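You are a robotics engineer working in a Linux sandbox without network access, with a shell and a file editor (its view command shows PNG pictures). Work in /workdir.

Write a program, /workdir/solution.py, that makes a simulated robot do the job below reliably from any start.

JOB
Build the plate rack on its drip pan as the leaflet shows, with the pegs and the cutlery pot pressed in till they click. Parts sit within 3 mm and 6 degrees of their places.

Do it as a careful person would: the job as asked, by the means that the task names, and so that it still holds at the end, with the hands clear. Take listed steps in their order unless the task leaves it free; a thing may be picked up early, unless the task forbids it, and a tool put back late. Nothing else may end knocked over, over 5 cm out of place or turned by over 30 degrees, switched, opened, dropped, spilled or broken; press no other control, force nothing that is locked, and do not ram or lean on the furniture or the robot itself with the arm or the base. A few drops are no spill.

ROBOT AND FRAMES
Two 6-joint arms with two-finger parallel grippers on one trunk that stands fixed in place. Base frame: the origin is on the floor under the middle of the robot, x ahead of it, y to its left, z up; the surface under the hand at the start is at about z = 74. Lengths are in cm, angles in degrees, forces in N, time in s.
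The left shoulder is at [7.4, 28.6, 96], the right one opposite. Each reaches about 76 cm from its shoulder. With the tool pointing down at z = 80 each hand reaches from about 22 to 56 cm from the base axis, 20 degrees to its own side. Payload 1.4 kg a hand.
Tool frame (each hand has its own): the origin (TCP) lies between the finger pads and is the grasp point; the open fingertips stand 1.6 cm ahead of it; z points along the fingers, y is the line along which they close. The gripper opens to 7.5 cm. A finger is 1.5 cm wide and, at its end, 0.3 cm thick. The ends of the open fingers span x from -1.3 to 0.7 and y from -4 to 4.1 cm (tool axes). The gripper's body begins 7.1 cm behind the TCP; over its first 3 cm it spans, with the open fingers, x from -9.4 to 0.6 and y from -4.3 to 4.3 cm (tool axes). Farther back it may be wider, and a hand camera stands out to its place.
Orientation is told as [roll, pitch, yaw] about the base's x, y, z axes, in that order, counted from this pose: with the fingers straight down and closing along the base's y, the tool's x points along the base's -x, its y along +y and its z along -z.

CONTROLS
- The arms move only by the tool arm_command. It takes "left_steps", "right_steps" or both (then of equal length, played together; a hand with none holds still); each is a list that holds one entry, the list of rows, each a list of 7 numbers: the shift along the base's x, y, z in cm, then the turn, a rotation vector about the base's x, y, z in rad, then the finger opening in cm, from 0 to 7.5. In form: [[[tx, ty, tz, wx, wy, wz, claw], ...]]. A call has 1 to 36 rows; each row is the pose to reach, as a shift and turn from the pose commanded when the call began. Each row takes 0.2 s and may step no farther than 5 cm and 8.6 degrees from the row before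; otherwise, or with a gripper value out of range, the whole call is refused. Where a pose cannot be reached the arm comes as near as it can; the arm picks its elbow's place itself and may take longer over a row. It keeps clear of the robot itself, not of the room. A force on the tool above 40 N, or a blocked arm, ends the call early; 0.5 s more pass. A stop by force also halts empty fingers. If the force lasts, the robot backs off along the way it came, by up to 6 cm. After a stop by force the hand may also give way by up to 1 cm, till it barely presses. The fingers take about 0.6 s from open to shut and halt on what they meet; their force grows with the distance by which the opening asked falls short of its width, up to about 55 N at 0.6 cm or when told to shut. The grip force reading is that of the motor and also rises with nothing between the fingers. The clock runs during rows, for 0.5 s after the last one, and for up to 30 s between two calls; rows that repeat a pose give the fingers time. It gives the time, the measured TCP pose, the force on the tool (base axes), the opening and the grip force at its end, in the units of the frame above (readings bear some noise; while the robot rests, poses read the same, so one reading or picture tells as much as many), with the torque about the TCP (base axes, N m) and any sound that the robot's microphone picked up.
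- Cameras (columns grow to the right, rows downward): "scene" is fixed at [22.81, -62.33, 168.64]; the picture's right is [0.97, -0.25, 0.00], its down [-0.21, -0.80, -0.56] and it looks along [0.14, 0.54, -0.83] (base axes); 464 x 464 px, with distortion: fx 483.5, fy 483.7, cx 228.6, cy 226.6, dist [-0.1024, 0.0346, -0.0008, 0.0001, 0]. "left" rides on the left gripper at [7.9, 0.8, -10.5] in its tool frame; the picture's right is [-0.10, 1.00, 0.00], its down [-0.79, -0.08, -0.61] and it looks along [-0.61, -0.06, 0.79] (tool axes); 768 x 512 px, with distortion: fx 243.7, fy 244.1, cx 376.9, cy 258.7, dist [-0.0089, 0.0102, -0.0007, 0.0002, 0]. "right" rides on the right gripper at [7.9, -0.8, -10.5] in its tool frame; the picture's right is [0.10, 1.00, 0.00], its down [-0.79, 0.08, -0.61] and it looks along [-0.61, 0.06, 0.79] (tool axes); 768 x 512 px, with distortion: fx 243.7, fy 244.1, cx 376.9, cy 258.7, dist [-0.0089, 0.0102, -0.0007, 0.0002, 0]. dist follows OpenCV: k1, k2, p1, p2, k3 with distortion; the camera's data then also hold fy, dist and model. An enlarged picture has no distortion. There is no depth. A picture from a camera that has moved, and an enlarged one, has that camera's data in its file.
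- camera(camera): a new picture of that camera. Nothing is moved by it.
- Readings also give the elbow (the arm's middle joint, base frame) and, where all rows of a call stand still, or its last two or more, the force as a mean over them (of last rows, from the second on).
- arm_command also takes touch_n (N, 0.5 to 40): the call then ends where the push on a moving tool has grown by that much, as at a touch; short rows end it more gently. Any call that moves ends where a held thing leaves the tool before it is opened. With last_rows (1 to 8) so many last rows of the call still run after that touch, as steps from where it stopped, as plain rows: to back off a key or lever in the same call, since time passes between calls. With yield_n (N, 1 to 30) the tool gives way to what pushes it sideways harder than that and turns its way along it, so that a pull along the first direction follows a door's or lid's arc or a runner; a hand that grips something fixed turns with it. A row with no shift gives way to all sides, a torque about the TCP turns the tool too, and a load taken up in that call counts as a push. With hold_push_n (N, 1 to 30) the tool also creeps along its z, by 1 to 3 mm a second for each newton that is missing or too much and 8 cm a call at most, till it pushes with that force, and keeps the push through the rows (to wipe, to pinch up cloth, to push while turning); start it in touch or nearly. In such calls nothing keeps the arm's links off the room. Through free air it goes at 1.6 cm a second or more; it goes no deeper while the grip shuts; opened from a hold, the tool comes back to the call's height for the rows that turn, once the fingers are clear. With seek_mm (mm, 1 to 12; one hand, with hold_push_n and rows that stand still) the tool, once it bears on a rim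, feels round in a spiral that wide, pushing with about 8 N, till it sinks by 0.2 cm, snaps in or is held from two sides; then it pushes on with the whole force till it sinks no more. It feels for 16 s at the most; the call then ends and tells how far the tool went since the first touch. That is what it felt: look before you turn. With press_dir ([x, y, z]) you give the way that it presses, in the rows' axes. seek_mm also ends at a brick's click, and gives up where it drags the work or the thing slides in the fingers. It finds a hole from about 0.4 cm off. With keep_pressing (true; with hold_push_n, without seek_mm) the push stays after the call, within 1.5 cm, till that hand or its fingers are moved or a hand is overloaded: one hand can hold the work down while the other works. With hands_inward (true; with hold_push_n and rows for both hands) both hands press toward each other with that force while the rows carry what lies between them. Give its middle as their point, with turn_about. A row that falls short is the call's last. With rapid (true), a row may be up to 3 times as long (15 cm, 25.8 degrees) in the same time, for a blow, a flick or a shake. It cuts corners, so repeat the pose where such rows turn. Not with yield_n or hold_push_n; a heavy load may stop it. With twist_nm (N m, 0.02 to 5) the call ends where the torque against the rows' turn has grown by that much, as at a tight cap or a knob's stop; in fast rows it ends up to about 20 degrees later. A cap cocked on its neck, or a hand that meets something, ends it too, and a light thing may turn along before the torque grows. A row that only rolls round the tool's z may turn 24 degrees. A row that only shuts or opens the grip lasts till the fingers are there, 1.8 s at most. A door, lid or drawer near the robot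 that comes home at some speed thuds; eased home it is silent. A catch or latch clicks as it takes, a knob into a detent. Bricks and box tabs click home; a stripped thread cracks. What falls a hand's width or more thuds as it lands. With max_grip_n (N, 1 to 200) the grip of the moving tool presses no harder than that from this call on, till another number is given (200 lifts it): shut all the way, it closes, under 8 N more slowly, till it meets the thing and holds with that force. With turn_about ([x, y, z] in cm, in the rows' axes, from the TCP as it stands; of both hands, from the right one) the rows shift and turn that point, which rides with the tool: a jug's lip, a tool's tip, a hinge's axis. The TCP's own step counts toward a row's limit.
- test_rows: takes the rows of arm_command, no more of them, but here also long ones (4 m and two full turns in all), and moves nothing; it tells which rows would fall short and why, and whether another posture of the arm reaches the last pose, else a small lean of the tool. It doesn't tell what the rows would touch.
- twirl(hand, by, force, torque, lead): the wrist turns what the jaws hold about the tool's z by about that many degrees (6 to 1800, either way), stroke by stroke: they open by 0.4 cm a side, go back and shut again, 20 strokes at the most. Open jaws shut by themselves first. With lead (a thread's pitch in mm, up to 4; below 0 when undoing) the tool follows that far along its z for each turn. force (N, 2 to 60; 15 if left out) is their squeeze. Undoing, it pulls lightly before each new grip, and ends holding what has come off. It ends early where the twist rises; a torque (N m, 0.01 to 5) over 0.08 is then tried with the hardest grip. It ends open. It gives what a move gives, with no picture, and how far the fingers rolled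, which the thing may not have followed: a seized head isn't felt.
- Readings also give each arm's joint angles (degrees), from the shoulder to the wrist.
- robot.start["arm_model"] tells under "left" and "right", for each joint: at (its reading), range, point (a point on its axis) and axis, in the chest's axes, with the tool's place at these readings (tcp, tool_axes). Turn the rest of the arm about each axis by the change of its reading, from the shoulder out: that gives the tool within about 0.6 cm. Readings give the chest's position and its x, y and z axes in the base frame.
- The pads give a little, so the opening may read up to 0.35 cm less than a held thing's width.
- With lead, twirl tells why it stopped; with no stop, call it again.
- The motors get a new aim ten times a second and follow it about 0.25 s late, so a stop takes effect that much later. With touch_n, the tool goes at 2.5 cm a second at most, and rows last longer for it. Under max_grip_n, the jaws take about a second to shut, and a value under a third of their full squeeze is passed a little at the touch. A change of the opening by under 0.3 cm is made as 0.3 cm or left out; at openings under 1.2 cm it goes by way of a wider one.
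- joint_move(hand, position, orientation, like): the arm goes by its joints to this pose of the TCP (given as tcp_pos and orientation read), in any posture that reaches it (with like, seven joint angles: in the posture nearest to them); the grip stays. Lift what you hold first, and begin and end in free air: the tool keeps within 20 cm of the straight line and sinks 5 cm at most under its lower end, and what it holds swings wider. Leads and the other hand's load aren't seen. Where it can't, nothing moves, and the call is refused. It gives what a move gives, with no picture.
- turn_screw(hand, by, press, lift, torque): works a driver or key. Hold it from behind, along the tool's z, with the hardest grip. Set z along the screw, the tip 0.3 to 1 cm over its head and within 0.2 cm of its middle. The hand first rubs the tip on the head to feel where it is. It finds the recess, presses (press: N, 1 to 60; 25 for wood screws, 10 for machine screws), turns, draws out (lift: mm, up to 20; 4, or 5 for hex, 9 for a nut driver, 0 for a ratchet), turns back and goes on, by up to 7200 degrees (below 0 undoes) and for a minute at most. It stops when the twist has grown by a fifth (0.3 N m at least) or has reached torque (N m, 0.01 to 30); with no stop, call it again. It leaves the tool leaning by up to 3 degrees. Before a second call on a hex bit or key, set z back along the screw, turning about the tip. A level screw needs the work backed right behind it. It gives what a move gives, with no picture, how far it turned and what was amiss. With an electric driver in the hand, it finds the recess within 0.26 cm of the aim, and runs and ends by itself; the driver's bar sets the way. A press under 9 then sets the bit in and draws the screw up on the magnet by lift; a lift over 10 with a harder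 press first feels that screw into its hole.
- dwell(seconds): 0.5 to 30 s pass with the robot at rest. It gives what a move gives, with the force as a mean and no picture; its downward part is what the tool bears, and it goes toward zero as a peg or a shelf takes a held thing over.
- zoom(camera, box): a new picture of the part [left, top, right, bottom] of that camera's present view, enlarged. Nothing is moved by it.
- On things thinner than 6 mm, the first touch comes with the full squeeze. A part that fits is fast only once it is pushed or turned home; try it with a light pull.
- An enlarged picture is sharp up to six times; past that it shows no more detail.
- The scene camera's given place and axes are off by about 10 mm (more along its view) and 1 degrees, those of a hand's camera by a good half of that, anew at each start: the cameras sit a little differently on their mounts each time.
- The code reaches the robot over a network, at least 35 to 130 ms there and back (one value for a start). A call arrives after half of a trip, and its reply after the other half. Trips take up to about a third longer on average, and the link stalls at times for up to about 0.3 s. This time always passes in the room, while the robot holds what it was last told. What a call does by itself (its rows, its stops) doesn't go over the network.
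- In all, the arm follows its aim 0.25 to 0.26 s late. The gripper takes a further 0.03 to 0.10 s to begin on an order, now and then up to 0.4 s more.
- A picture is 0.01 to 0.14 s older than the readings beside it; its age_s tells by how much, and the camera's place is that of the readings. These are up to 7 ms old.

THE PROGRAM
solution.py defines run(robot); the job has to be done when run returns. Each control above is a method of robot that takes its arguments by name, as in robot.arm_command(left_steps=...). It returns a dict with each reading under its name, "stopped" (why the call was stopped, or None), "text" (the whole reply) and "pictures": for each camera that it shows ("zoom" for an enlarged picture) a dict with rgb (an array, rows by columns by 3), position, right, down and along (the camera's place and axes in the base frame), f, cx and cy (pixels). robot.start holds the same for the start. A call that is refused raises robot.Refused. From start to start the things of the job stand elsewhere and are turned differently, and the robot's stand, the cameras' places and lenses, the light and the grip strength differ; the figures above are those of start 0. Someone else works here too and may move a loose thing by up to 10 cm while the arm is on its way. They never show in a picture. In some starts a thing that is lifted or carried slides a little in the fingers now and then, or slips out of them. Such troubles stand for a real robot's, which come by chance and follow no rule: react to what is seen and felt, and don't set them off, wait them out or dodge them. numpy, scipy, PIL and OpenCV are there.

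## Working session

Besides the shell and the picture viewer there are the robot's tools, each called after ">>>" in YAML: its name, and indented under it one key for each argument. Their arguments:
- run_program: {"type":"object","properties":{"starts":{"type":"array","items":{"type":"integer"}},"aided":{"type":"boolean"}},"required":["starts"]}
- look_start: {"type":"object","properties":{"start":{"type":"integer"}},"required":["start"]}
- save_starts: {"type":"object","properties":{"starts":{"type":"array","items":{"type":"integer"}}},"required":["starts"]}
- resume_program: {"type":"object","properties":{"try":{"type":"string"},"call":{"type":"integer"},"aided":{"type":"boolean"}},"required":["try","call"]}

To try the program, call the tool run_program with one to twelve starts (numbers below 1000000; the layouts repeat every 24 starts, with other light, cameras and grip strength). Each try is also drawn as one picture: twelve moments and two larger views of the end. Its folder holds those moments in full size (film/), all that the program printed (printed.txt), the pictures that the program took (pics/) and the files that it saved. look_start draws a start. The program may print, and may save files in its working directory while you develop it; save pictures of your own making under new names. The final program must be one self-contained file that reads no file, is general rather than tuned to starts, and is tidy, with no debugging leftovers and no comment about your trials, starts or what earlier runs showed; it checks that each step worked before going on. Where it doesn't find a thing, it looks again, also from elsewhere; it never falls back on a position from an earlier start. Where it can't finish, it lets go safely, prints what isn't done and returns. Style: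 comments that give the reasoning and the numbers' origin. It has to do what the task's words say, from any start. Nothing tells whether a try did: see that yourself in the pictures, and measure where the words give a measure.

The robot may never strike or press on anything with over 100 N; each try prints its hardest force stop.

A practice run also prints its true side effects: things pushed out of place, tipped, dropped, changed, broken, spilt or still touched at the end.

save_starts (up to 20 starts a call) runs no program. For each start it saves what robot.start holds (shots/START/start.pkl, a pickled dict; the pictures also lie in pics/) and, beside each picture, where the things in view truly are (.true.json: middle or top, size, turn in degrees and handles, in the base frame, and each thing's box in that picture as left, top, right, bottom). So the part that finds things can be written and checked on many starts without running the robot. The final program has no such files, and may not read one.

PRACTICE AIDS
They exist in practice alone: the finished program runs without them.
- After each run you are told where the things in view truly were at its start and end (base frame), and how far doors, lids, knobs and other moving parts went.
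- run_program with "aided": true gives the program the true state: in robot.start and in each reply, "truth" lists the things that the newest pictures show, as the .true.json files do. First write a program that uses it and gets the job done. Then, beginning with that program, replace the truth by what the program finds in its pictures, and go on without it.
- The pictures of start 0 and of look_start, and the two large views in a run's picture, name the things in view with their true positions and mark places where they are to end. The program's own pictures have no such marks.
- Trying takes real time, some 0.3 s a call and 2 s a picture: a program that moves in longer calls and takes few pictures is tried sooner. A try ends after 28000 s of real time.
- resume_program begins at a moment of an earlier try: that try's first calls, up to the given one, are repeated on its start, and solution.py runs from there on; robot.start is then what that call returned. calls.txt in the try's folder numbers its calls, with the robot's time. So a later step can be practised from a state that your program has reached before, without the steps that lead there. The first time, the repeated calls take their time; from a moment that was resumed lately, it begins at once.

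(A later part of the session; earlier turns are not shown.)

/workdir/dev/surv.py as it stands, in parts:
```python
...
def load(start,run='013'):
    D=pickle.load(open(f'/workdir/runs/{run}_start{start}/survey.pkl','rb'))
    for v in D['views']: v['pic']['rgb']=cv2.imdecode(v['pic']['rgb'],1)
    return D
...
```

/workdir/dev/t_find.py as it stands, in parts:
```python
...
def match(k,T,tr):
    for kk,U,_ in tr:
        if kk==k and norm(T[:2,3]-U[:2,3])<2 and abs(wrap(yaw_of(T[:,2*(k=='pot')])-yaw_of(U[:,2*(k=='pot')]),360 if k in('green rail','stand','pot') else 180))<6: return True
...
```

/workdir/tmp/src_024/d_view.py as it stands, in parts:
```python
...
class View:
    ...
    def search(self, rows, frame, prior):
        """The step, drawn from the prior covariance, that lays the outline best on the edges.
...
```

```bash
cd /workdir; sed -n 560,650p runs/025_start17/log.txt | cut -c1-170; echo; sed -n 625,750p runs/025_start18/log.txt | grep -v "look" | cut -c1-170
```

```text
[516] t691 choose short peg in hole 1 of the front rail
   choose -> (right short peg [0.  0.  5.9]z[-0.14  0.4  -0.91])  
[516] t691 pick right short peg [0.  0.  5.9]z[-0.14  0.4  -0.91]
  [519] look r RK+66/66:0.10 gr+79/79:0.02 pl+70/69:0.01 pl+72/66:0.03 fo+52/52:0.07 fo+66/66:0.01 pa+67/71:0.02 st+69/66:0.03 sh+55/45:0.05
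  [521] look r RK+67/71:0.02 pl+72/65:0.02 pl+76/71:0.01 fo+62/62:0.02 pa+70/76:0.03 st+67/63:0.01 sh+55/41:0.02
  [522] steer [-0.22 -0.1   0.1 ] -> [-0.02  0.   -0.01] F [-2.8 -0.9  1.1] play 0.14
  [525] look r RK+66/64:0.04 gr+84/84:0.03 pl+70/65:0.01 pl+76/66:0.02 fo+58/58:0.02 pa+64/67:0.03 st+66/63:0.01 sh*+64/54:0.05
   pick -> None inhand [-0.03  0.11  0.03  0.4  -0.18  0.06] w 1.54 
   fetch -> short peg  
[525] t704 fit short peg in hole 1 of the front rail short peg
  [527] look r RK+72/68:0.10 gr+79/79:0.04 pl+73/72:0.01 pl+76/69:0.02 fo+67/67:0.03 pa+61/66:0.02 sh*+61/49:0.02
[527] t708 post_witness short peg in hole 1 of the front rail short peg
   post_witness -> left [17.4 17.5 92.2]z[ 0.66 -0.07 -0.75] 
  [529] look l RK+77/72:0.26 gr+84/85:0.05 pl+78/71:0.02 pl+80/72:0.03 fo+67/67:0.02 pa+66/70:0.02 sh*+59/53:0.02
  [531] look r RK+71/64:0.10 gr+78/77:0.03 pl+77/70:0.01 pl+77/71:0.01 fo+63/63:0.01 pa+57/64:0.03 sh*+63/53:0.00
  [532] look l RK+76/72:0.04 gr+84/86:0.02 pl+77/70:0.02 pl+79/71:0.02 fo+64/64:0.01 pa+64/66:0.02 sh*+57/51:0.05
  [533] steer [ 0.08 -0.16 -0.21] -> [0.01 0.09 0.18] F [-0.6 -2.9 -1.2] play -0.14
  [534] look r RK+72/67:0.04 gr+78/77:0.02 pl+75/68:0.01 pl+80/75:0.01 fo+61/61:0.02 pa+59/65:0.02 sh*+60/52:0.02
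  [535] look l RK+77/73:0.03 gr+85/87:0.02 pl+77/70:0.02 pl+80/72:0.02 fo+64/64:0.02 pa+64/67:0.02 sh*+55/48:0.02
  [536] steer [0.03 0.08 0.21] -> [-0.05 -0.01  0.1 ] F [2.  0.8 0.1] play -0.02
  [537] look r RK+71/66:0.06 gr+77/76:0.02 pl+75/68:0.01 pl+80/78:0.01 fo+61/61:0.02 pa+61/67:0.02 sh*+61/51:0.01
  [538] look l RK+77/73:0.03 gr+85/87:0.02 pl+78/70:0.02 pl+80/72:0.02 fo+64/64:0.02 pa+64/67:0.02 sh*+56/50:0.01
   line_up -> None [[-0.02, 0.01, 1.72]] tilt 0.3 F [2.  0.8 0.1] 
  [539] steer* [-0.02 -0.03  1.02] -> [-0.05  0.12  0.21] F [-1.4 -3.   1.5] play -0.14
  [540] steer* [-0.05  0.12  0.54] -> [-0.05  0.09  0.2 ] F [0.9 1.2 3.9] play 0.14
  [541] steer* [-0.05  0.09  0.53] -> [-0.07  0.04  0.34] F [-2.8 -2.   5.5] play 0.11
  [542] steer* [-0.07  0.04  0.67] -> [-0.02  0.08  0.54] F [1.  1.4 9.2] play 0.07
  [543] look r RK+71/65:0.13 gr+74/63:0.05 pl+75/67:0.01 pl+81/77:0.02 fo+63/63:0.02 pa+58/66:0.01 sh*+57/38:0.03
  [544] look l RK+77/71:0.04 gr+85/84:0.02 pl+77/70:0.02 pl+72/66:0.05 fo+68/68:0.02 pa+65/67:0.03 sh*+59/49:0.06
   lower -> True [[0.03, 0.05, 0.43]] tilt 0.2 F [1.  1.4 9.2] 
  [545] push 7 miss [ 0.02  0.1   0.08  0.22 -0.23  0.17] F [ 0.9  2.9 11.5]
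  [546] look r RK+71/65:0.10 gr+73/64:0.03 pl+75/68:0.01 pl+80/77:0.02 fo+62/62:0.01 pa+59/68:0.01 sh*+71/67:0.04
  [547] look l RK+77/71:0.03 gr+85/85:0.02 pl+78/70:0.02 pl+80/73:0.02 fo+69/69:0.03 pa+64/67:0.02 sh*+55/44:0.09
  [548] push 13 miss [ 0.02  0.07 -0.26 -0.02 -0.08  0.09] F [0.2 1.  9.6]
  [549] look r RK+71/64:0.04 gr+73/59:0.03 pl+77/69:0.01 pl+80/76:0.02 fo+61/61:0.02 pa+62/69:0.01 sh*+60/40:0.01
  [550] look l RK+77/70:0.04 gr+83/75:0.03 pl+78/70:0.02 pl+80/72:0.02 fo+65/65:0.04 pa+65/68:0.03 sh*+59/48:0.04
  [551] push 18 miss [ 0.09 -0.08 -0.22 -0.55 -0.14 -0.13] F [-1.1 -1.1 15.4]
  [552] look r RK+71/66:0.18 gr+76/75:0.04 pl+76/70:0.01 pl+80/75:0.02 fo+60/60:0.01 pa+61/69:0.01 sh*+59/37:0.03
  [553] look l RK+76/71:0.05 gr+83/78:0.03 pl+77/70:0.03 pl+80/71:0.04 fo+61/61:0.04 pa+65/67:0.03 sh*+61/52:0.01
  [554] push 22 miss [-0.07 -0.06 -0.23 -0.46  0.02  0.16] F [-1.9  0.8 21.7]
  [555] look r RK+71/66:0.30 gr+76/76:0.03 pl+76/70:0.01 pl+80/75:0.02 fo+62/62:0.01 pa+59/67:0.01 sh*+56/34:0.02
  [556] look l RK+76/71:0.06 gr+83/76:0.04 pl+78/69:0.04 pl+80/71:0.05 fo+62/62:0.05 pa+65/67:0.04 sh*+60/51:0.02
  [557] push 26 miss [ 0.12 -0.12 -0.28 -0.51 -0.47 -0.1 ] F [-1.2  0.5 24.5]
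  [558] look r RK+71/65:0.40 gr+75/71:0.05 pl+76/69:0.03 pl+80/77:0.03 fo+64/64:0.01 pa+60/68:0.01 sh*+59/38:0.04
  [559] look l RK+77/71:0.07 gr+82/75:0.04 pl+78/70:0.05 pl+80/71:0.06 fo+62/62:0.05 pa+65/69:0.04 sh*+60/51:0.03
  [560] push 30 miss [-0.05 -0.06 -0.39 -0.29 -0.22  0.25] F [ 0.4  2.3 29.3]
  [561] look r RK+71/66:0.53 gr+76/74:0.07 pl+77/69:0.04 pl+80/78:0.03 fo+62/62:0.02 pa+60/69:0.02 sh*+57/34:0.03
  [562] look l RK+77/71:0.07 gr+82/74:0.04 pl+77/70:0.05 pl+80/71:0.06 fo+62/62:0.04 pa+65/68:0.05 sh*+61/52:0.01
  [563] push 34 miss [ 0.1  -0.06 -0.43 -0.54 -0.21  0.16] F [-2.1 -0.9 32.6]
  [564] look r RK+71/66:0.30 gr+76/74:0.05 pl+76/69:0.03 pl+79/77:0.03 fo+60/60:0.01 pa+61/71:0.01 sh*+68/58:0.06
  [565] look l RK+77/72:0.07 gr+84/82:0.04 pl+78/69:0.05 pl+79/71:0.06 fo+60/60:0.04 pa+65/69:0.05 sh*+56/28:0.10
  [566] steer* [ 0.06 -0.02  0.  ] -> [0.19 0.15 0.48] F [-2.8 -4.1  5.1] play -0.11
  [566] push 0 miss [ 0.19  0.15  0.48  0.32 -0.28 -0.17] F [-2.8 -4.1  5.1]
   press -> False [[0.23, 0.18, 0.14]] tilt 0.4 F [-2.8 -4.1  5.1] 
  [567] push 7 miss [ 0.14  0.24  0.05  0.23 -0.37  0.03] F [-1.6 -2.8  7.8]
  [568] look r RK+72/66:0.42 gr+76/72:0.05 pl+76/68:0.01 pl+81/75:0.01 fo+62/62:0.01 pa+61/71:0.02 sh*+73/65:0.05
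  [569] look l RK+77/72:0.07 gr+85/83:0.04 pl+77/70:0.05 pl+80/71:0.06 fo+62/62:0.04 pa+65/68:0.05 sh*+56/28:0.03
  [570] push 13 miss [ 0.11  0.05  0.02  0.26 -0.31  0.25] F [ 1.1  1.4 16.7]
  [571] look r RK+71/66:0.09 gr+76/73:0.02 pl+77/69:0.02 pl+81/77:0.02 fo+62/62:0.02 pa+61/70:0.01 sh*+72/62:0.02
  [572] look l RK+78/72:0.08 gr+85/82:0.05 pl+78/69:0.06 pl+80/71:0.07 fo+60/60:0.06 pa+64/67:0.05 sh*+54/25:0.03
  [573] push 18 miss [ 0.06 -0.07 -0.05 -0.22 -0.17  0.25] F [-0.8 -0.8 18.7]
  [574] look r RK+71/64:0.13 gr+76/72:0.03 pl+77/69:0.01 pl+80/76:0.02 fo+61/61:0.02 pa+60/67:0.02 sh*+70/62:0.02
  [575] look l RK+78/73:0.08 gr+85/82:0.05 pl+78/69:0.06 pl+79/71:0.07 fo+61/61:0.05 pa+65/68:0.05 sh*+60/30:0.03
  [576] push 22 miss [-0.04 -0.09 -0.17 -0.37 -0.05  0.32] F [-0.5  1.6 24.3]
  [577] look r RK+71/65:0.28 gr+76/75:0.03 pl+76/70:0.01 pl+79/76:0.01 fo+61/61:0.02 pa+62/70:0.01 sh*+63/39:0.02
  [578] look l RK+77/72:0.08 gr+84/81:0.05 pl+77/69:0.06 pl+79/70:0.07 fo+63/63:0.06 pa+64/67:0.05 sh*+54/23:0.04
  [579] push 26 miss [ 0.05 -0.   -0.32 -0.52 -0.01  0.25] F [-1.3 -0.3 24.8]
  [580] look r RK+70/64:0.36 gr+76/71:0.05 pl+76/69:0.03 pl+80/76:0.02 fo+61/61:0.03 pa+61/70:0.01 sh*+70/65:0.04
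  [581] look l RK+77/73:0.08 gr+85/83:0.05 pl+78/69:0.06 pl+80/71:0.07 fo+63/63:0.05 pa+65/68:0.05 sh*+58/27:0.01
  [582] push 30 miss [ 0.03 -0.02 -0.26 -0.37 -0.11  0.36] F [-2.  -1.3 30.4]
  [583] look r RK+70/64:0.38 gr+76/72:0.06 pl+76/70:0.04 pl+80/76:0.03 fo+61/61:0.02 pa+62/68:0.01 sh*+69/56:0.01
  [584] look l RK+77/72:0.08 gr+84/83:0.05 pl+77/69:0.06 pl+79/70:0.07 fo+63/63:0.05 pa+64/68:0.05 sh*+58/27:0.05
  [585] push 34 miss [ 0.1   0.03 -0.25 -0.44 -0.23  0.18] F [-1.6 -1.6 34. ]
  [586] look r RK+70/65:0.25 gr+76/73:0.04 pl+76/70:0.03 pl+80/76:0.03 fo+62/62:0.03 pa+61/70:0.01 sh*+70/66:0.07
  [587] look l RK+78/73:0.08 gr+85/83:0.05 pl+79/70:0.06 pl+80/71:0.07 fo+65/65:0.04 pa+64/68:0.05 sh*+58/24:0.02
  [588] steer* [ 0.05  0.06 -0.  ] -> [0.06 0.17 0.44] F [0.7 0.7 7.2] play 0.03
  [588] push 0 miss [ 0.06  0.17  0.44  0.41 -0.36  0.08] F [0.7 0.7 7.2]
   press -> False [[0.11, 0.22, 0.15]] tilt 0.6 F [0.7 0.7 7.2] 
  [589] steer* [0. 0. 0.] -> [-0.02  0.03  0.07] F [1.2 1.9 1.4] play 0.01
   fit -> None [[0.08, 0.26, 0.22]] tilt 0.6 F  cpu 13
[591] t769 fetch short peg in hole 2 of the front rail
[591] t769 choose short peg in hole 2 of the front rail
   choose -> (right short peg [0.  0.  5.9]z[ 0.    0.26 -0.97])  
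[591] t769 pick right short peg [0.  0.  5.9]z[ 0.    0.26 -0.97]
  [594] look r RK+62/60:0.07 pl+66/59:0.04 pl+73/66:0.01 fo+62/62:0.04 pa+64/70:0.03 st+70/66:0.07 po+50/56:0.01 sh+63/54:0.02
  [596] look r RK+54/59:0.08 pa+64/62:0.06 st+68/65:0.04 po+62/57:0.01 sh+55/45:0.02
  [597] steer [-0.1  -0.09  0.19] -> [-0.03  0.05  0.09] F [-1.7 -0.6 -0.3] play -0.14
  [600] look r RK+57/64:0.07 pl+78/78:0.05 fo+50/50:0.05 pa+62/67:0.03 st+68/64:0.02 po+62/64:0.02 sh*+58/47:0.03
   pick -> None inhand [ 0.01 -0.02  0.05 -0.06  1.01  0.22] w 1.57 
   fetch -> short peg  
[600] t784 fit short peg in hole 2 of the front rail short peg

  [558] steer [-0.07 -0.08  0.2 ] -> [0.04 0.02 0.04] F [-0.6 -0.7  0. ] play -0.14
   pick -> None inhand [-0.03  0.06  0.01  0.13 -0.25 -0.12] w 1.53 
   fetch -> short peg  
[561] t752 fit short peg in hole 1 of the front rail short peg
[563] t756 post_witness short peg in hole 1 of the front rail short peg
   post_witness -> left [28.4 20.1 90.3]z[ 0.46 -0.48 -0.75] 
  [569] steer [-0.17  0.08  0.14] -> [-0.06  0.02 -0.04] F [-0.6  0.3  0.4] play 0.14
   line_up -> None [[-0.09, -0.02, 1.61]] tilt 0.2 F [-0.6  0.3  0.4] 
  [572] steer* [-0.1   0.    0.91] -> [-0.03  0.02  0.19] F [-0.4 -0.4  3.2] play 0.12
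  [573] steer* [-0.03  0.02  0.52] -> [-0.05  0.01  0.16] F [-3.  -2.6  4.8] play 0.14
  [574] steer* [-0.05  0.01  0.49] -> [-0.03  0.01  0.32] F [-0.4  0.5  7.8] play 0.14
   lower -> True [[0.02, 0.05, 0.5]] tilt 0.5 F [-0.4  0.5  7.8] 
  [577] push 7 miss [ 0.06  0.02 -0.01  0.16 -0.19  0.28] F [ 0.3  1.9 10.8]
  [580] push 13 miss [ 0.04  0.01 -0.26  0.09 -0.28  0.31] F [0.1 1.8 9.1]
  [583] push 18 miss [-0.01 -0.07 -0.23 -0.15 -0.16  0.31] F [ 0.3  1.6 17.1]
  [586] push 22 miss [-0.04 -0.19 -0.25 -0.5  -0.12  0.31] F [-2.2  0.8 20.3]
  [589] push 26 miss [ 0.16 -0.22 -0.29 -0.65 -0.48  0.08] F [ 0.1  2.9 26.1]
  [592] push 30 miss [-0.01 -0.16 -0.53 -0.8   0.09  0.06] F [-0.9  0.8 26. ]
  [595] push 34 miss [ 0.01 -0.18 -0.38 -0.47 -0.23 -0.04] F [-1.4  0.5 32.4]
  [598] steer* [-0.05 -0.09 -0.  ] -> [0.09 0.12 0.29] F [-4.2 -2.6  7.8] play 0.14
  [598] push 0 miss [ 0.09  0.12  0.29  0.25 -0.42  0.18] F [-4.2 -2.6  7.8]
   press -> False [[0.14, 0.15, -0.25]] tilt 0.5 F [-4.2 -2.6  7.8] 
  [599] push 7 miss [ 0.15  0.15  0.07  0.38 -0.46  0.15] F [ 0.5  1.8 10.6]
  [602] push 13 miss [ 0.09  0.05  0.04  0.24 -0.39  0.36] F [-1.5 -0.3 14.8]
  [605] push 18 miss [ 0.06 -0.02  0.02 -0.31 -0.08  0.39] F [-0.4  0.3 20.2]
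  [608] push 22 miss [-0.04 -0.13 -0.09 -0.31 -0.08  0.43] F [-0.4  1.1 22. ]
  [611] push 26 miss [ 0.2  -0.13 -0.19 -0.45 -0.62  0.22] F [-0.9 -0.2 24.1]
  [614] push 30 miss [ 0.04 -0.08 -0.35 -0.71 -0.26  0.41] F [-0.1  3.1 27.1]
  [617] push 34 miss [ 0.1  -0.11 -0.2  -0.58 -0.64  0.37] F [-0.6  3.5 34.3]
  [620] steer* [ 0.02 -0.04  0.  ] -> [ 0.09 -0.    0.23] F [-2.  -1.7  4.5] play 0.14
  [620] push 0 miss [ 0.09 -0.    0.23  0.17 -0.21  0.28] F [-2.  -1.7  4.5]
   press -> False [[0.11, 0.02, 0.26]] tilt 0.3 F [-2.  -1.7  4.5] 
  [621] push 7 miss [ 0.26 -0.02  0.09  0.31 -0.64  0.25] F [ 0.1 -1.7  8.5]
  [624] push 13 miss [ 0.21 -0.05  0.07 -0.02 -0.5   0.42] F [-1.7 -1.9 14.2]
  [627] push 18 miss [ 0.12 -0.14  0.02 -0.32 -0.52  0.42] F [-1.1 -0.1 21.2]
  [630] push 22 miss [ 0.04 -0.2  -0.11 -0.46 -0.3   0.46] F [-1.   0.3 24.6]
  [633] push 26 miss [ 0.15 -0.16 -0.29 -0.6  -0.41  0.43] F [ 0.2  0.3 25.5]
  [636] push 30 miss [ 0.14 -0.1  -0.14 -0.53 -0.55  0.46] F [-2.4 -0.3 31.6]
  [639] push 34 miss [ 0.16 -0.08 -0.01 -0.31 -0.76  0.34] F [ 0.7  2.3 36.6]
  [642] steer* [ 0.11 -0.05 -0.  ] -> [0.12 0.02 0.2 ] F [-3.1 -2.7  3.3] play 0.14
  [642] push 0 miss [ 0.12  0.02  0.2   0.08 -0.77  0.38] F [-3.1 -2.7  3.3]
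   press -> False [[0.07, 0.12, 0.24]] tilt 0.8 F [-3.1 -2.7  3.3] 
  [643] push 7 miss [ 0.07  0.17  0.08  0.32 -0.43  0.35] F [-2.2 -1.4  8.1]
  [646] push 13 miss [ 0.01  0.13  0.07  0.34 -0.36  0.27] F [-2.  -1.3 16.5]
  [649] push 18 miss [-0.09 -0.02  0.04  0.17 -0.14  0.4 ] F [-1.9 -1.3 22.2]
  [652] push 22 miss [-0.11 -0.06 -0.09 -0.02 -0.31  0.21] F [ 0.   0.7 24.9]
  [655] push 26 miss [-0.07 -0.01 -0.27 -0.15 -0.13  0.31] F [-0.5  1.6 26.3]
  [658] push 30 miss [-0.11  0.03 -0.39 -0.1   0.05  0.42] F [-1.9  0.1 27.4]
  [661] push 34 miss [-0.07  0.01 -0.23 -0.07 -0.22  0.38] F [-1.9  4.4 35.5]
  [664] steer* [ 0.09  0.45 -0.01] -> [0.21 0.39 0.15] F [-1.   0.1  3.5] play 0.14
  [664] push 0 miss [ 0.21  0.39  0.15  0.97 -0.54  0.44] F [-1.   0.1  3.5]
   press -> False [[0.38, 0.4, -0.25]] tilt 1.1 F [-1.   0.1  3.5] 
  [665] steer* [0. 0. 0.] -> [-0.01  0.03  0.03] F [-1.4 -1.1  1.3] play -0.01
   fit -> None [[0.37, 0.44, -0.22]] tilt 1.2 F  cpu 20
[667] t857 fetch pot in hole 4 of the front rail
[667] t857 choose pot in hole 4 of the front rail
   choose -> (right pot [-0.1  0.   4. ]z[0.97 0.   0.26])  
[667] t857 pick right pot [-0.1  0.   4. ]z[0.97 0.   0.26]
```

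```bash
cd /workdir; python - <<'E'
import pickle,glob,re
C=pickle.load(open('runs/025_start17/calls.pkl','rb'))
for i in (545,548,549,551): print(i,C[i-1][0],re.sub(r'\n',' | ',C[i-1][2]['text'])[:700],'\n')
for i,(n,k,o) in enumerate(C):
    if 'heard' in o['text']: print(i+1,n,len(next(iter(k.values()))[0]),[l for l in o['text'].split('\n') if 'heard' in l],[k for k in o if 'hear' in k or 'sound' in k])
E
grep -h "press -> False" runs/02[1-5]*/log.txt | wc -l; for f in runs/02[1-5]*/log.txt; do awk -v f=$f '/\] t[0-9]* fit /{cur=$0;sn=0;pf=0} /heard: snap/{sn++} /press -> False/{pf++} /fit ->/{ if (cur ~ /hole/ && sn==0) print f, cur, pf, $0}' $f; done | cut -c1-200
```

```text
545 arm_command t: 727.9 | left_tcp_pos: [16.83, 15.87, 93.34] | left_orientation: [-5.9, -44.6, -0.8] | left_ft_force: [-0.1, 0.0, 0.7] | left_torque: [0.0, 0.02, -0.02] | left_grip_width: 7.49 | left_gripper_force: 0.0 | left_joint angles: [79.1, -40.3, 0.0, 146.2, 55.3, 131.6, 68.7] | left_elbow: [3.22, 44.8, 116.1] | right_tcp_pos: [36.44, 13.29, 84.74] | right_orientation: [-1.5, -23.3, 60.7] | right_ft_force: [0.9, 2.9, 11.5] | right_torque: [-0.01, 0.01, -0.01] | right_grip_width: 1.54 | right_gripper_force: 54.6 | right_joint angles: [55.1, 51.1, 0.0, 61.9, 43.7, 89.3, -5.2] | right_elbow: [18.9, -11.5, 112.6] | right joints allow a turn about the tool's z of: [120.0, -110.0] | chest position: [-0.0 

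548 arm_command t: 730.3 | left_tcp_pos: [16.79, 15.83, 93.35] | left_orientation: [-6.0, -44.6, -0.9] | left_ft_force: [0.3, 0.9, -0.8] | left_torque: [0.01, 0.03, -0.04] | left_grip_width: 7.49 | left_gripper_force: 0.1 | left_joint angles: [79.3, -40.3, 0.0, 146.1, 55.3, 131.6, 68.8] | left_elbow: [3.22, 44.8, 116.1] | right_tcp_pos: [36.41, 13.17, 84.38] | right_orientation: [-1.5, -23.0, 60.7] | right_ft_force: [0.2, 1.0, 9.6] | right_torque: [0.07, -0.02, -0.04] | right_grip_width: 1.54 | right_gripper_force: 55.4 | right_joint angles: [55.0, 51.3, 0.0, 62.3, 43.4, 89.3, -5.2] | right_elbow: [18.92, -11.5, 112.5] | right joints allow a turn about the tool's z of: [120.0, -110.0] | chest position: [-0. 

549 zoom 1.78 times; it has an f, cx and cy of its own 

551 arm_command t: 732.7 | left_tcp_pos: [16.79, 15.82, 93.36] | left_orientation: [-6.0, -44.6, -0.9] | left_ft_force: [1.2, 0.9, -0.3] | left_torque: [0.0, 0.02, 0.01] | left_grip_width: 7.49 | left_gripper_force: 0.1 | left_joint angles: [79.3, -40.3, 0.0, 146.1, 55.3, 131.6, 68.8] | left_elbow: [3.22, 44.8, 116.1] | right_tcp_pos: [36.32, 13.06, 84.1] | right_orientation: [-1.9, -22.4, 60.9] | right_ft_force: [-1.1, -1.1, 15.4] | right_torque: [0.16, -0.03, 0.0] | right_grip_width: 1.54 | right_gripper_force: 55.5 | right_joint angles: [55.2, 51.6, 0.0, 62.3, 43.6, 89.7, -5.3] | right_elbow: [18.9, -11.4, 112.4] | right joints allow a turn about the tool's z of: [120.0, -110.0] | chest position: [-0.02, 

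252 arm_command 7 ['heard: snap'] ['heard']
284 arm_command 6 ['heard: snap'] ['heard']
316 arm_command 5 ['heard: snap'] ['heard']
348 arm_command 5 ['heard: snap'] ['heard']
383 arm_command 6 ['heard: snap'] ['heard']
438 arm_command 4 ['heard: snap'] ['heard']
473 arm_command 4 ['heard: snap'] ['heard']
513 arm_command 4 ['heard: snap'] ['heard']
626 arm_command 4 ['heard: snap'] ['heard']
661 arm_command 4 ['heard: snap'] ['heard']
709 arm_command 4 ['heard: snap'] ['heard']
53
runs/021_start26/log.txt [181] t250 fit long peg in hole 1 of the back rail long peg 0    fit -> None [[0.09, -0.08, 0.17]] tilt 0.4 F  
runs/021_start26/log.txt [304] t420 fit long peg in hole 4 of the back rail long peg 1    fit -> None [[0.6, 0.57, -0.62]] tilt 1.7 F  cpu 9
runs/021_start26/log.txt [634] t840 fit short peg in hole 3 of the front rail short peg 2    fit -> None [[0.08, -0.12, -1.15]] tilt 0.3 F  cpu 19
runs/021_start28/log.txt [301] t413 fit long peg in hole 3 of the back rail long peg 0    fit -> None [[-0.24, 0.02, 0.03]] tilt 0.4 F  
runs/021_start28/log.txt [332] t458 fit long peg in hole 4 of the back rail long peg 0    fit -> None [[0.07, -0.0, 0.22]] tilt 0.3 F  
runs/021_start28/log.txt [393] t554 fit long peg in hole 2 of the middle rail long peg 0    fit -> None [[0.12, 0.03, 0.18]] tilt 0.5 F  
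runs/021_start28/log.txt [517] t720 fit short peg in hole 2 of the front rail short peg 0    fit -> None [[-4.63, 1.28, -3.73]] tilt 8.9 F  cpu 7
runs/021_start30/log.txt [214] t286 fit long peg in hole 1 of the back rail long peg 3    fit -> None [[-0.33, -0.32, -0.91]] tilt 0.8 F  cpu 16
runs/023_start27/log.txt [592] t747 fit short peg in hole 2 of the front rail short peg 11    fit -> None [[0.47, 0.36, 0.05]] tilt 1.7 F  cpu 53
runs/023_start32/log.txt [590] t777 fit short peg in hole 3 of the front rail short peg 10    fit -> None [[-0.05, 0.01, 0.55]] tilt 0.3 F  cpu 58
runs/025_start17/log.txt [525] t704 fit short peg in hole 1 of the front rail short peg 2    fit -> None [[0.08, 0.26, 0.22]] tilt 0.6 F  cpu 13
runs/025_start18/log.txt [561] t752 fit short peg in hole 1 of the front rail short peg 4    fit -> None [[0.37, 0.44, -0.22]] tilt 1.2 F  cpu 20
```

```bash
cd /workdir; cat > tmp/snaps.py <<'E'
import pickle,glob,re,sys,collections
hist=collections.defaultdict(collections.Counter)
for r in sorted(glob.glob('runs/02[2-9]_*')):
    try: C=pickle.load(open(r+'/calls.pkl','rb'))
    except Exception: continue
    cur=None;seq=[]
    for l in open(r+'/log.txt'):
        m=re.search(r'\] t\d+ fit (.*?) in hole (\d)',l)
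        if m: cur=m.group(1);hole=m.group(2);seq=[]
        if cur:
            m=re.match(r'\s*\[(\d+)\] (push (\d+)|steer\*)',l)
            if m and int(m.group(1))<=len(C) and m.group(3)!='0':
                n,k,o=C[int(m.group(1))-1];side=next(iter(k)).split('_')[0]
                seq.append((m.group(3) or 's',o[side+'_tcp_pos'][2],(o.get(side+'_mean force') or o[side+'_ft_force'])[2],'heard' in o['text']))
            if 'fit ->' in l:
                h=[i for i,s in enumerate(seq) if s[3]];hist[cur][seq[h[0]][0] if h else 'none']+=1
                if cur==sys.argv[1]:
                    end=h[0]+1 if h else len(seq);first=max([i for i,s in enumerate(seq[:end]) if s[0]=='s' and (h or i<12) and not any(t[0]=='34' for t in seq[:i])] or [0]);z0=seq[first][1]
                    print(r[5:],hole,' '.join(f"{s[0]}:{s[1]-z0:.2f}/{s[2]:.0f}{'!' if s[3] else ''}" for s in seq[first:end][:8]))
                cur=None
print(dict(hist))
E
python tmp/snaps.py "short peg"
```

```text
022_start24 3 s:0.00/9 7:-0.11/8 13:-0.48/8!
022_start24 2 s:0.00/9 7:-0.06/8 13:-0.15/13 18:-0.57/12!
022_start24 1 s:0.00/9 7:-0.06/10 13:-0.14/12 18:-0.49/10!
022_start26 1 s:0.00/8 7:-0.13/6 13:-0.33/12 18:-0.75/10!
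022_start26 2 s:0.00/6 7:-0.10/8 13:-0.27/9 18:-0.79/15!
022_start26 3 s:0.00/10 7:-0.02/10 13:-0.47/10!
022_start29 1 s:0.00/4 7:-0.17/3 13:-0.42/10 18:-0.87/12!
022_start29 2 s:0.00/8 7:-0.08/7 13:-0.31/12 18:-0.70/14!
022_start29 3 s:0.00/10 7:-0.07/10 13:-0.50/10!
022_start30 1 s:0.00/4 7:-0.21/2 13:-0.52/10 18:-1.09/12!
022_start30 2 s:0.00/4 7:-0.18/3 13:-0.47/12 18:-0.97/13!
022_start30 3 s:0.00/5 7:-0.14/1 13:-0.39/7 18:-0.64/13 22:-1.04/15!
022_start34 1 s:0.00/2 7:-0.12/2 13:-0.44/6 18:-0.91/8 22:-1.24/16!
022_start34 2 s:0.00/10 7:-0.06/11 13:-0.18/11 18:-0.57/13!
022_start34 3 s:0.00/9 7:-0.09/9 13:-0.43/7!
023_start25 1 s:0.00/10 7:-0.07/8 13:-0.54/8!
023_start25 2 s:0.00/8 7:-0.03/6 13:-0.21/11 18:-0.68/12!
023_start25 3 s:0.00/11 7:-0.02/9 13:-0.12/13 18:-0.53/14!
023_start27 3 s:0.00/12 7:-0.05/10 13:-0.43/8!
023_start27 2 s:0.00/10 7:-0.05/8 13:-0.35/9 18:-0.62/16 22:-0.85/24 26:-0.97/26 30:-1.37/28 34:-1.55/35
023_start27 1 s:0.00/8 7:-0.03/6 13:-0.19/12 18:-0.61/12!
023_start29 1 s:0.00/4 7:-0.18/2 13:-0.38/11 18:-0.83/10!
023_start29 2 s:0.00/10 7:0.01/8 13:-0.13/9 18:-0.54/11!
023_start29 3 s:0.00/6 7:-0.07/9 13:-0.22/11 18:-0.65/12!
023_start30 1 s:0.00/8 7:-0.34/4 13:-0.82/10 18:-1.41/13!
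023_start30 2 s:0.00/6 7:0.02/6 13:-0.22/9 18:-0.72/10!
023_start30 3 s:0.00/8 7:-0.06/9 13:-0.35/9 18:-0.75/14!
023_start31 3 s:0.00/11 7:-0.04/8 13:-0.53/8!
023_start31 2 s:0.00/10 7:-0.04/9 13:-0.47/8!
023_start31 1 s:0.00/11 7:0.00/8 13:-0.21/9 18:-0.53/16!
023_start32 1 s:0.00/4 7:-0.30/8 13:-1.04/9!
023_start32 2 s:0.00/3 7:-0.18/4 13:-0.52/11 18:-1.10/13!
023_start32 3 s:0.00/4 7:-0.19/0 13:-0.70/3 18:-1.20/8 22:-1.54/16 26:-1.83/23 30:-2.23/25 34:-2.54/28
023_start34 1 s:0.00/9 7:-0.12/11 13:-0.53/8!
023_start34 2 s:0.00/13 7:-0.35/3 13:-0.61/10 18:-1.07/9!
023_start34 3 s:0.00/11 7:-0.14/11 13:-0.50/10!
023_start48 3 s:0.00/13 7:-0.03/10 13:-0.36/10!
023_start48 2 s:0.00/9 7:-0.02/7 13:-0.17/11 18:-0.55/12!
023_start48 1 s:0.00/10 7:-0.01/7 13:-0.15/11 18:-0.52/10!
023_start50 1 s:0.00/7 7:0.00/0 13:-0.17/8 18:-0.38/12 22:-0.76/12!
023_start50 2 s:0.00/10 7:-0.07/10 13:-0.30/11 18:-0.75/13!
023_start50 3 s:0.00/4 7:-0.11/5 13:-0.32/9 18:-0.79/11!Traceback (most recent call last):
  File "/workdir/tmp/snaps.py", line 14, in <module>
    seq.append((m.group(3) or 's',o[side+'_tcp_pos'][2],(o.get(side+'_mean force') or o[side+'_ft_force'])[2],'heard' in o['text']))
                                  ~^^^^^^^^^^^^^^^^^
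KeyError: 'camera_tcp_pos'
```

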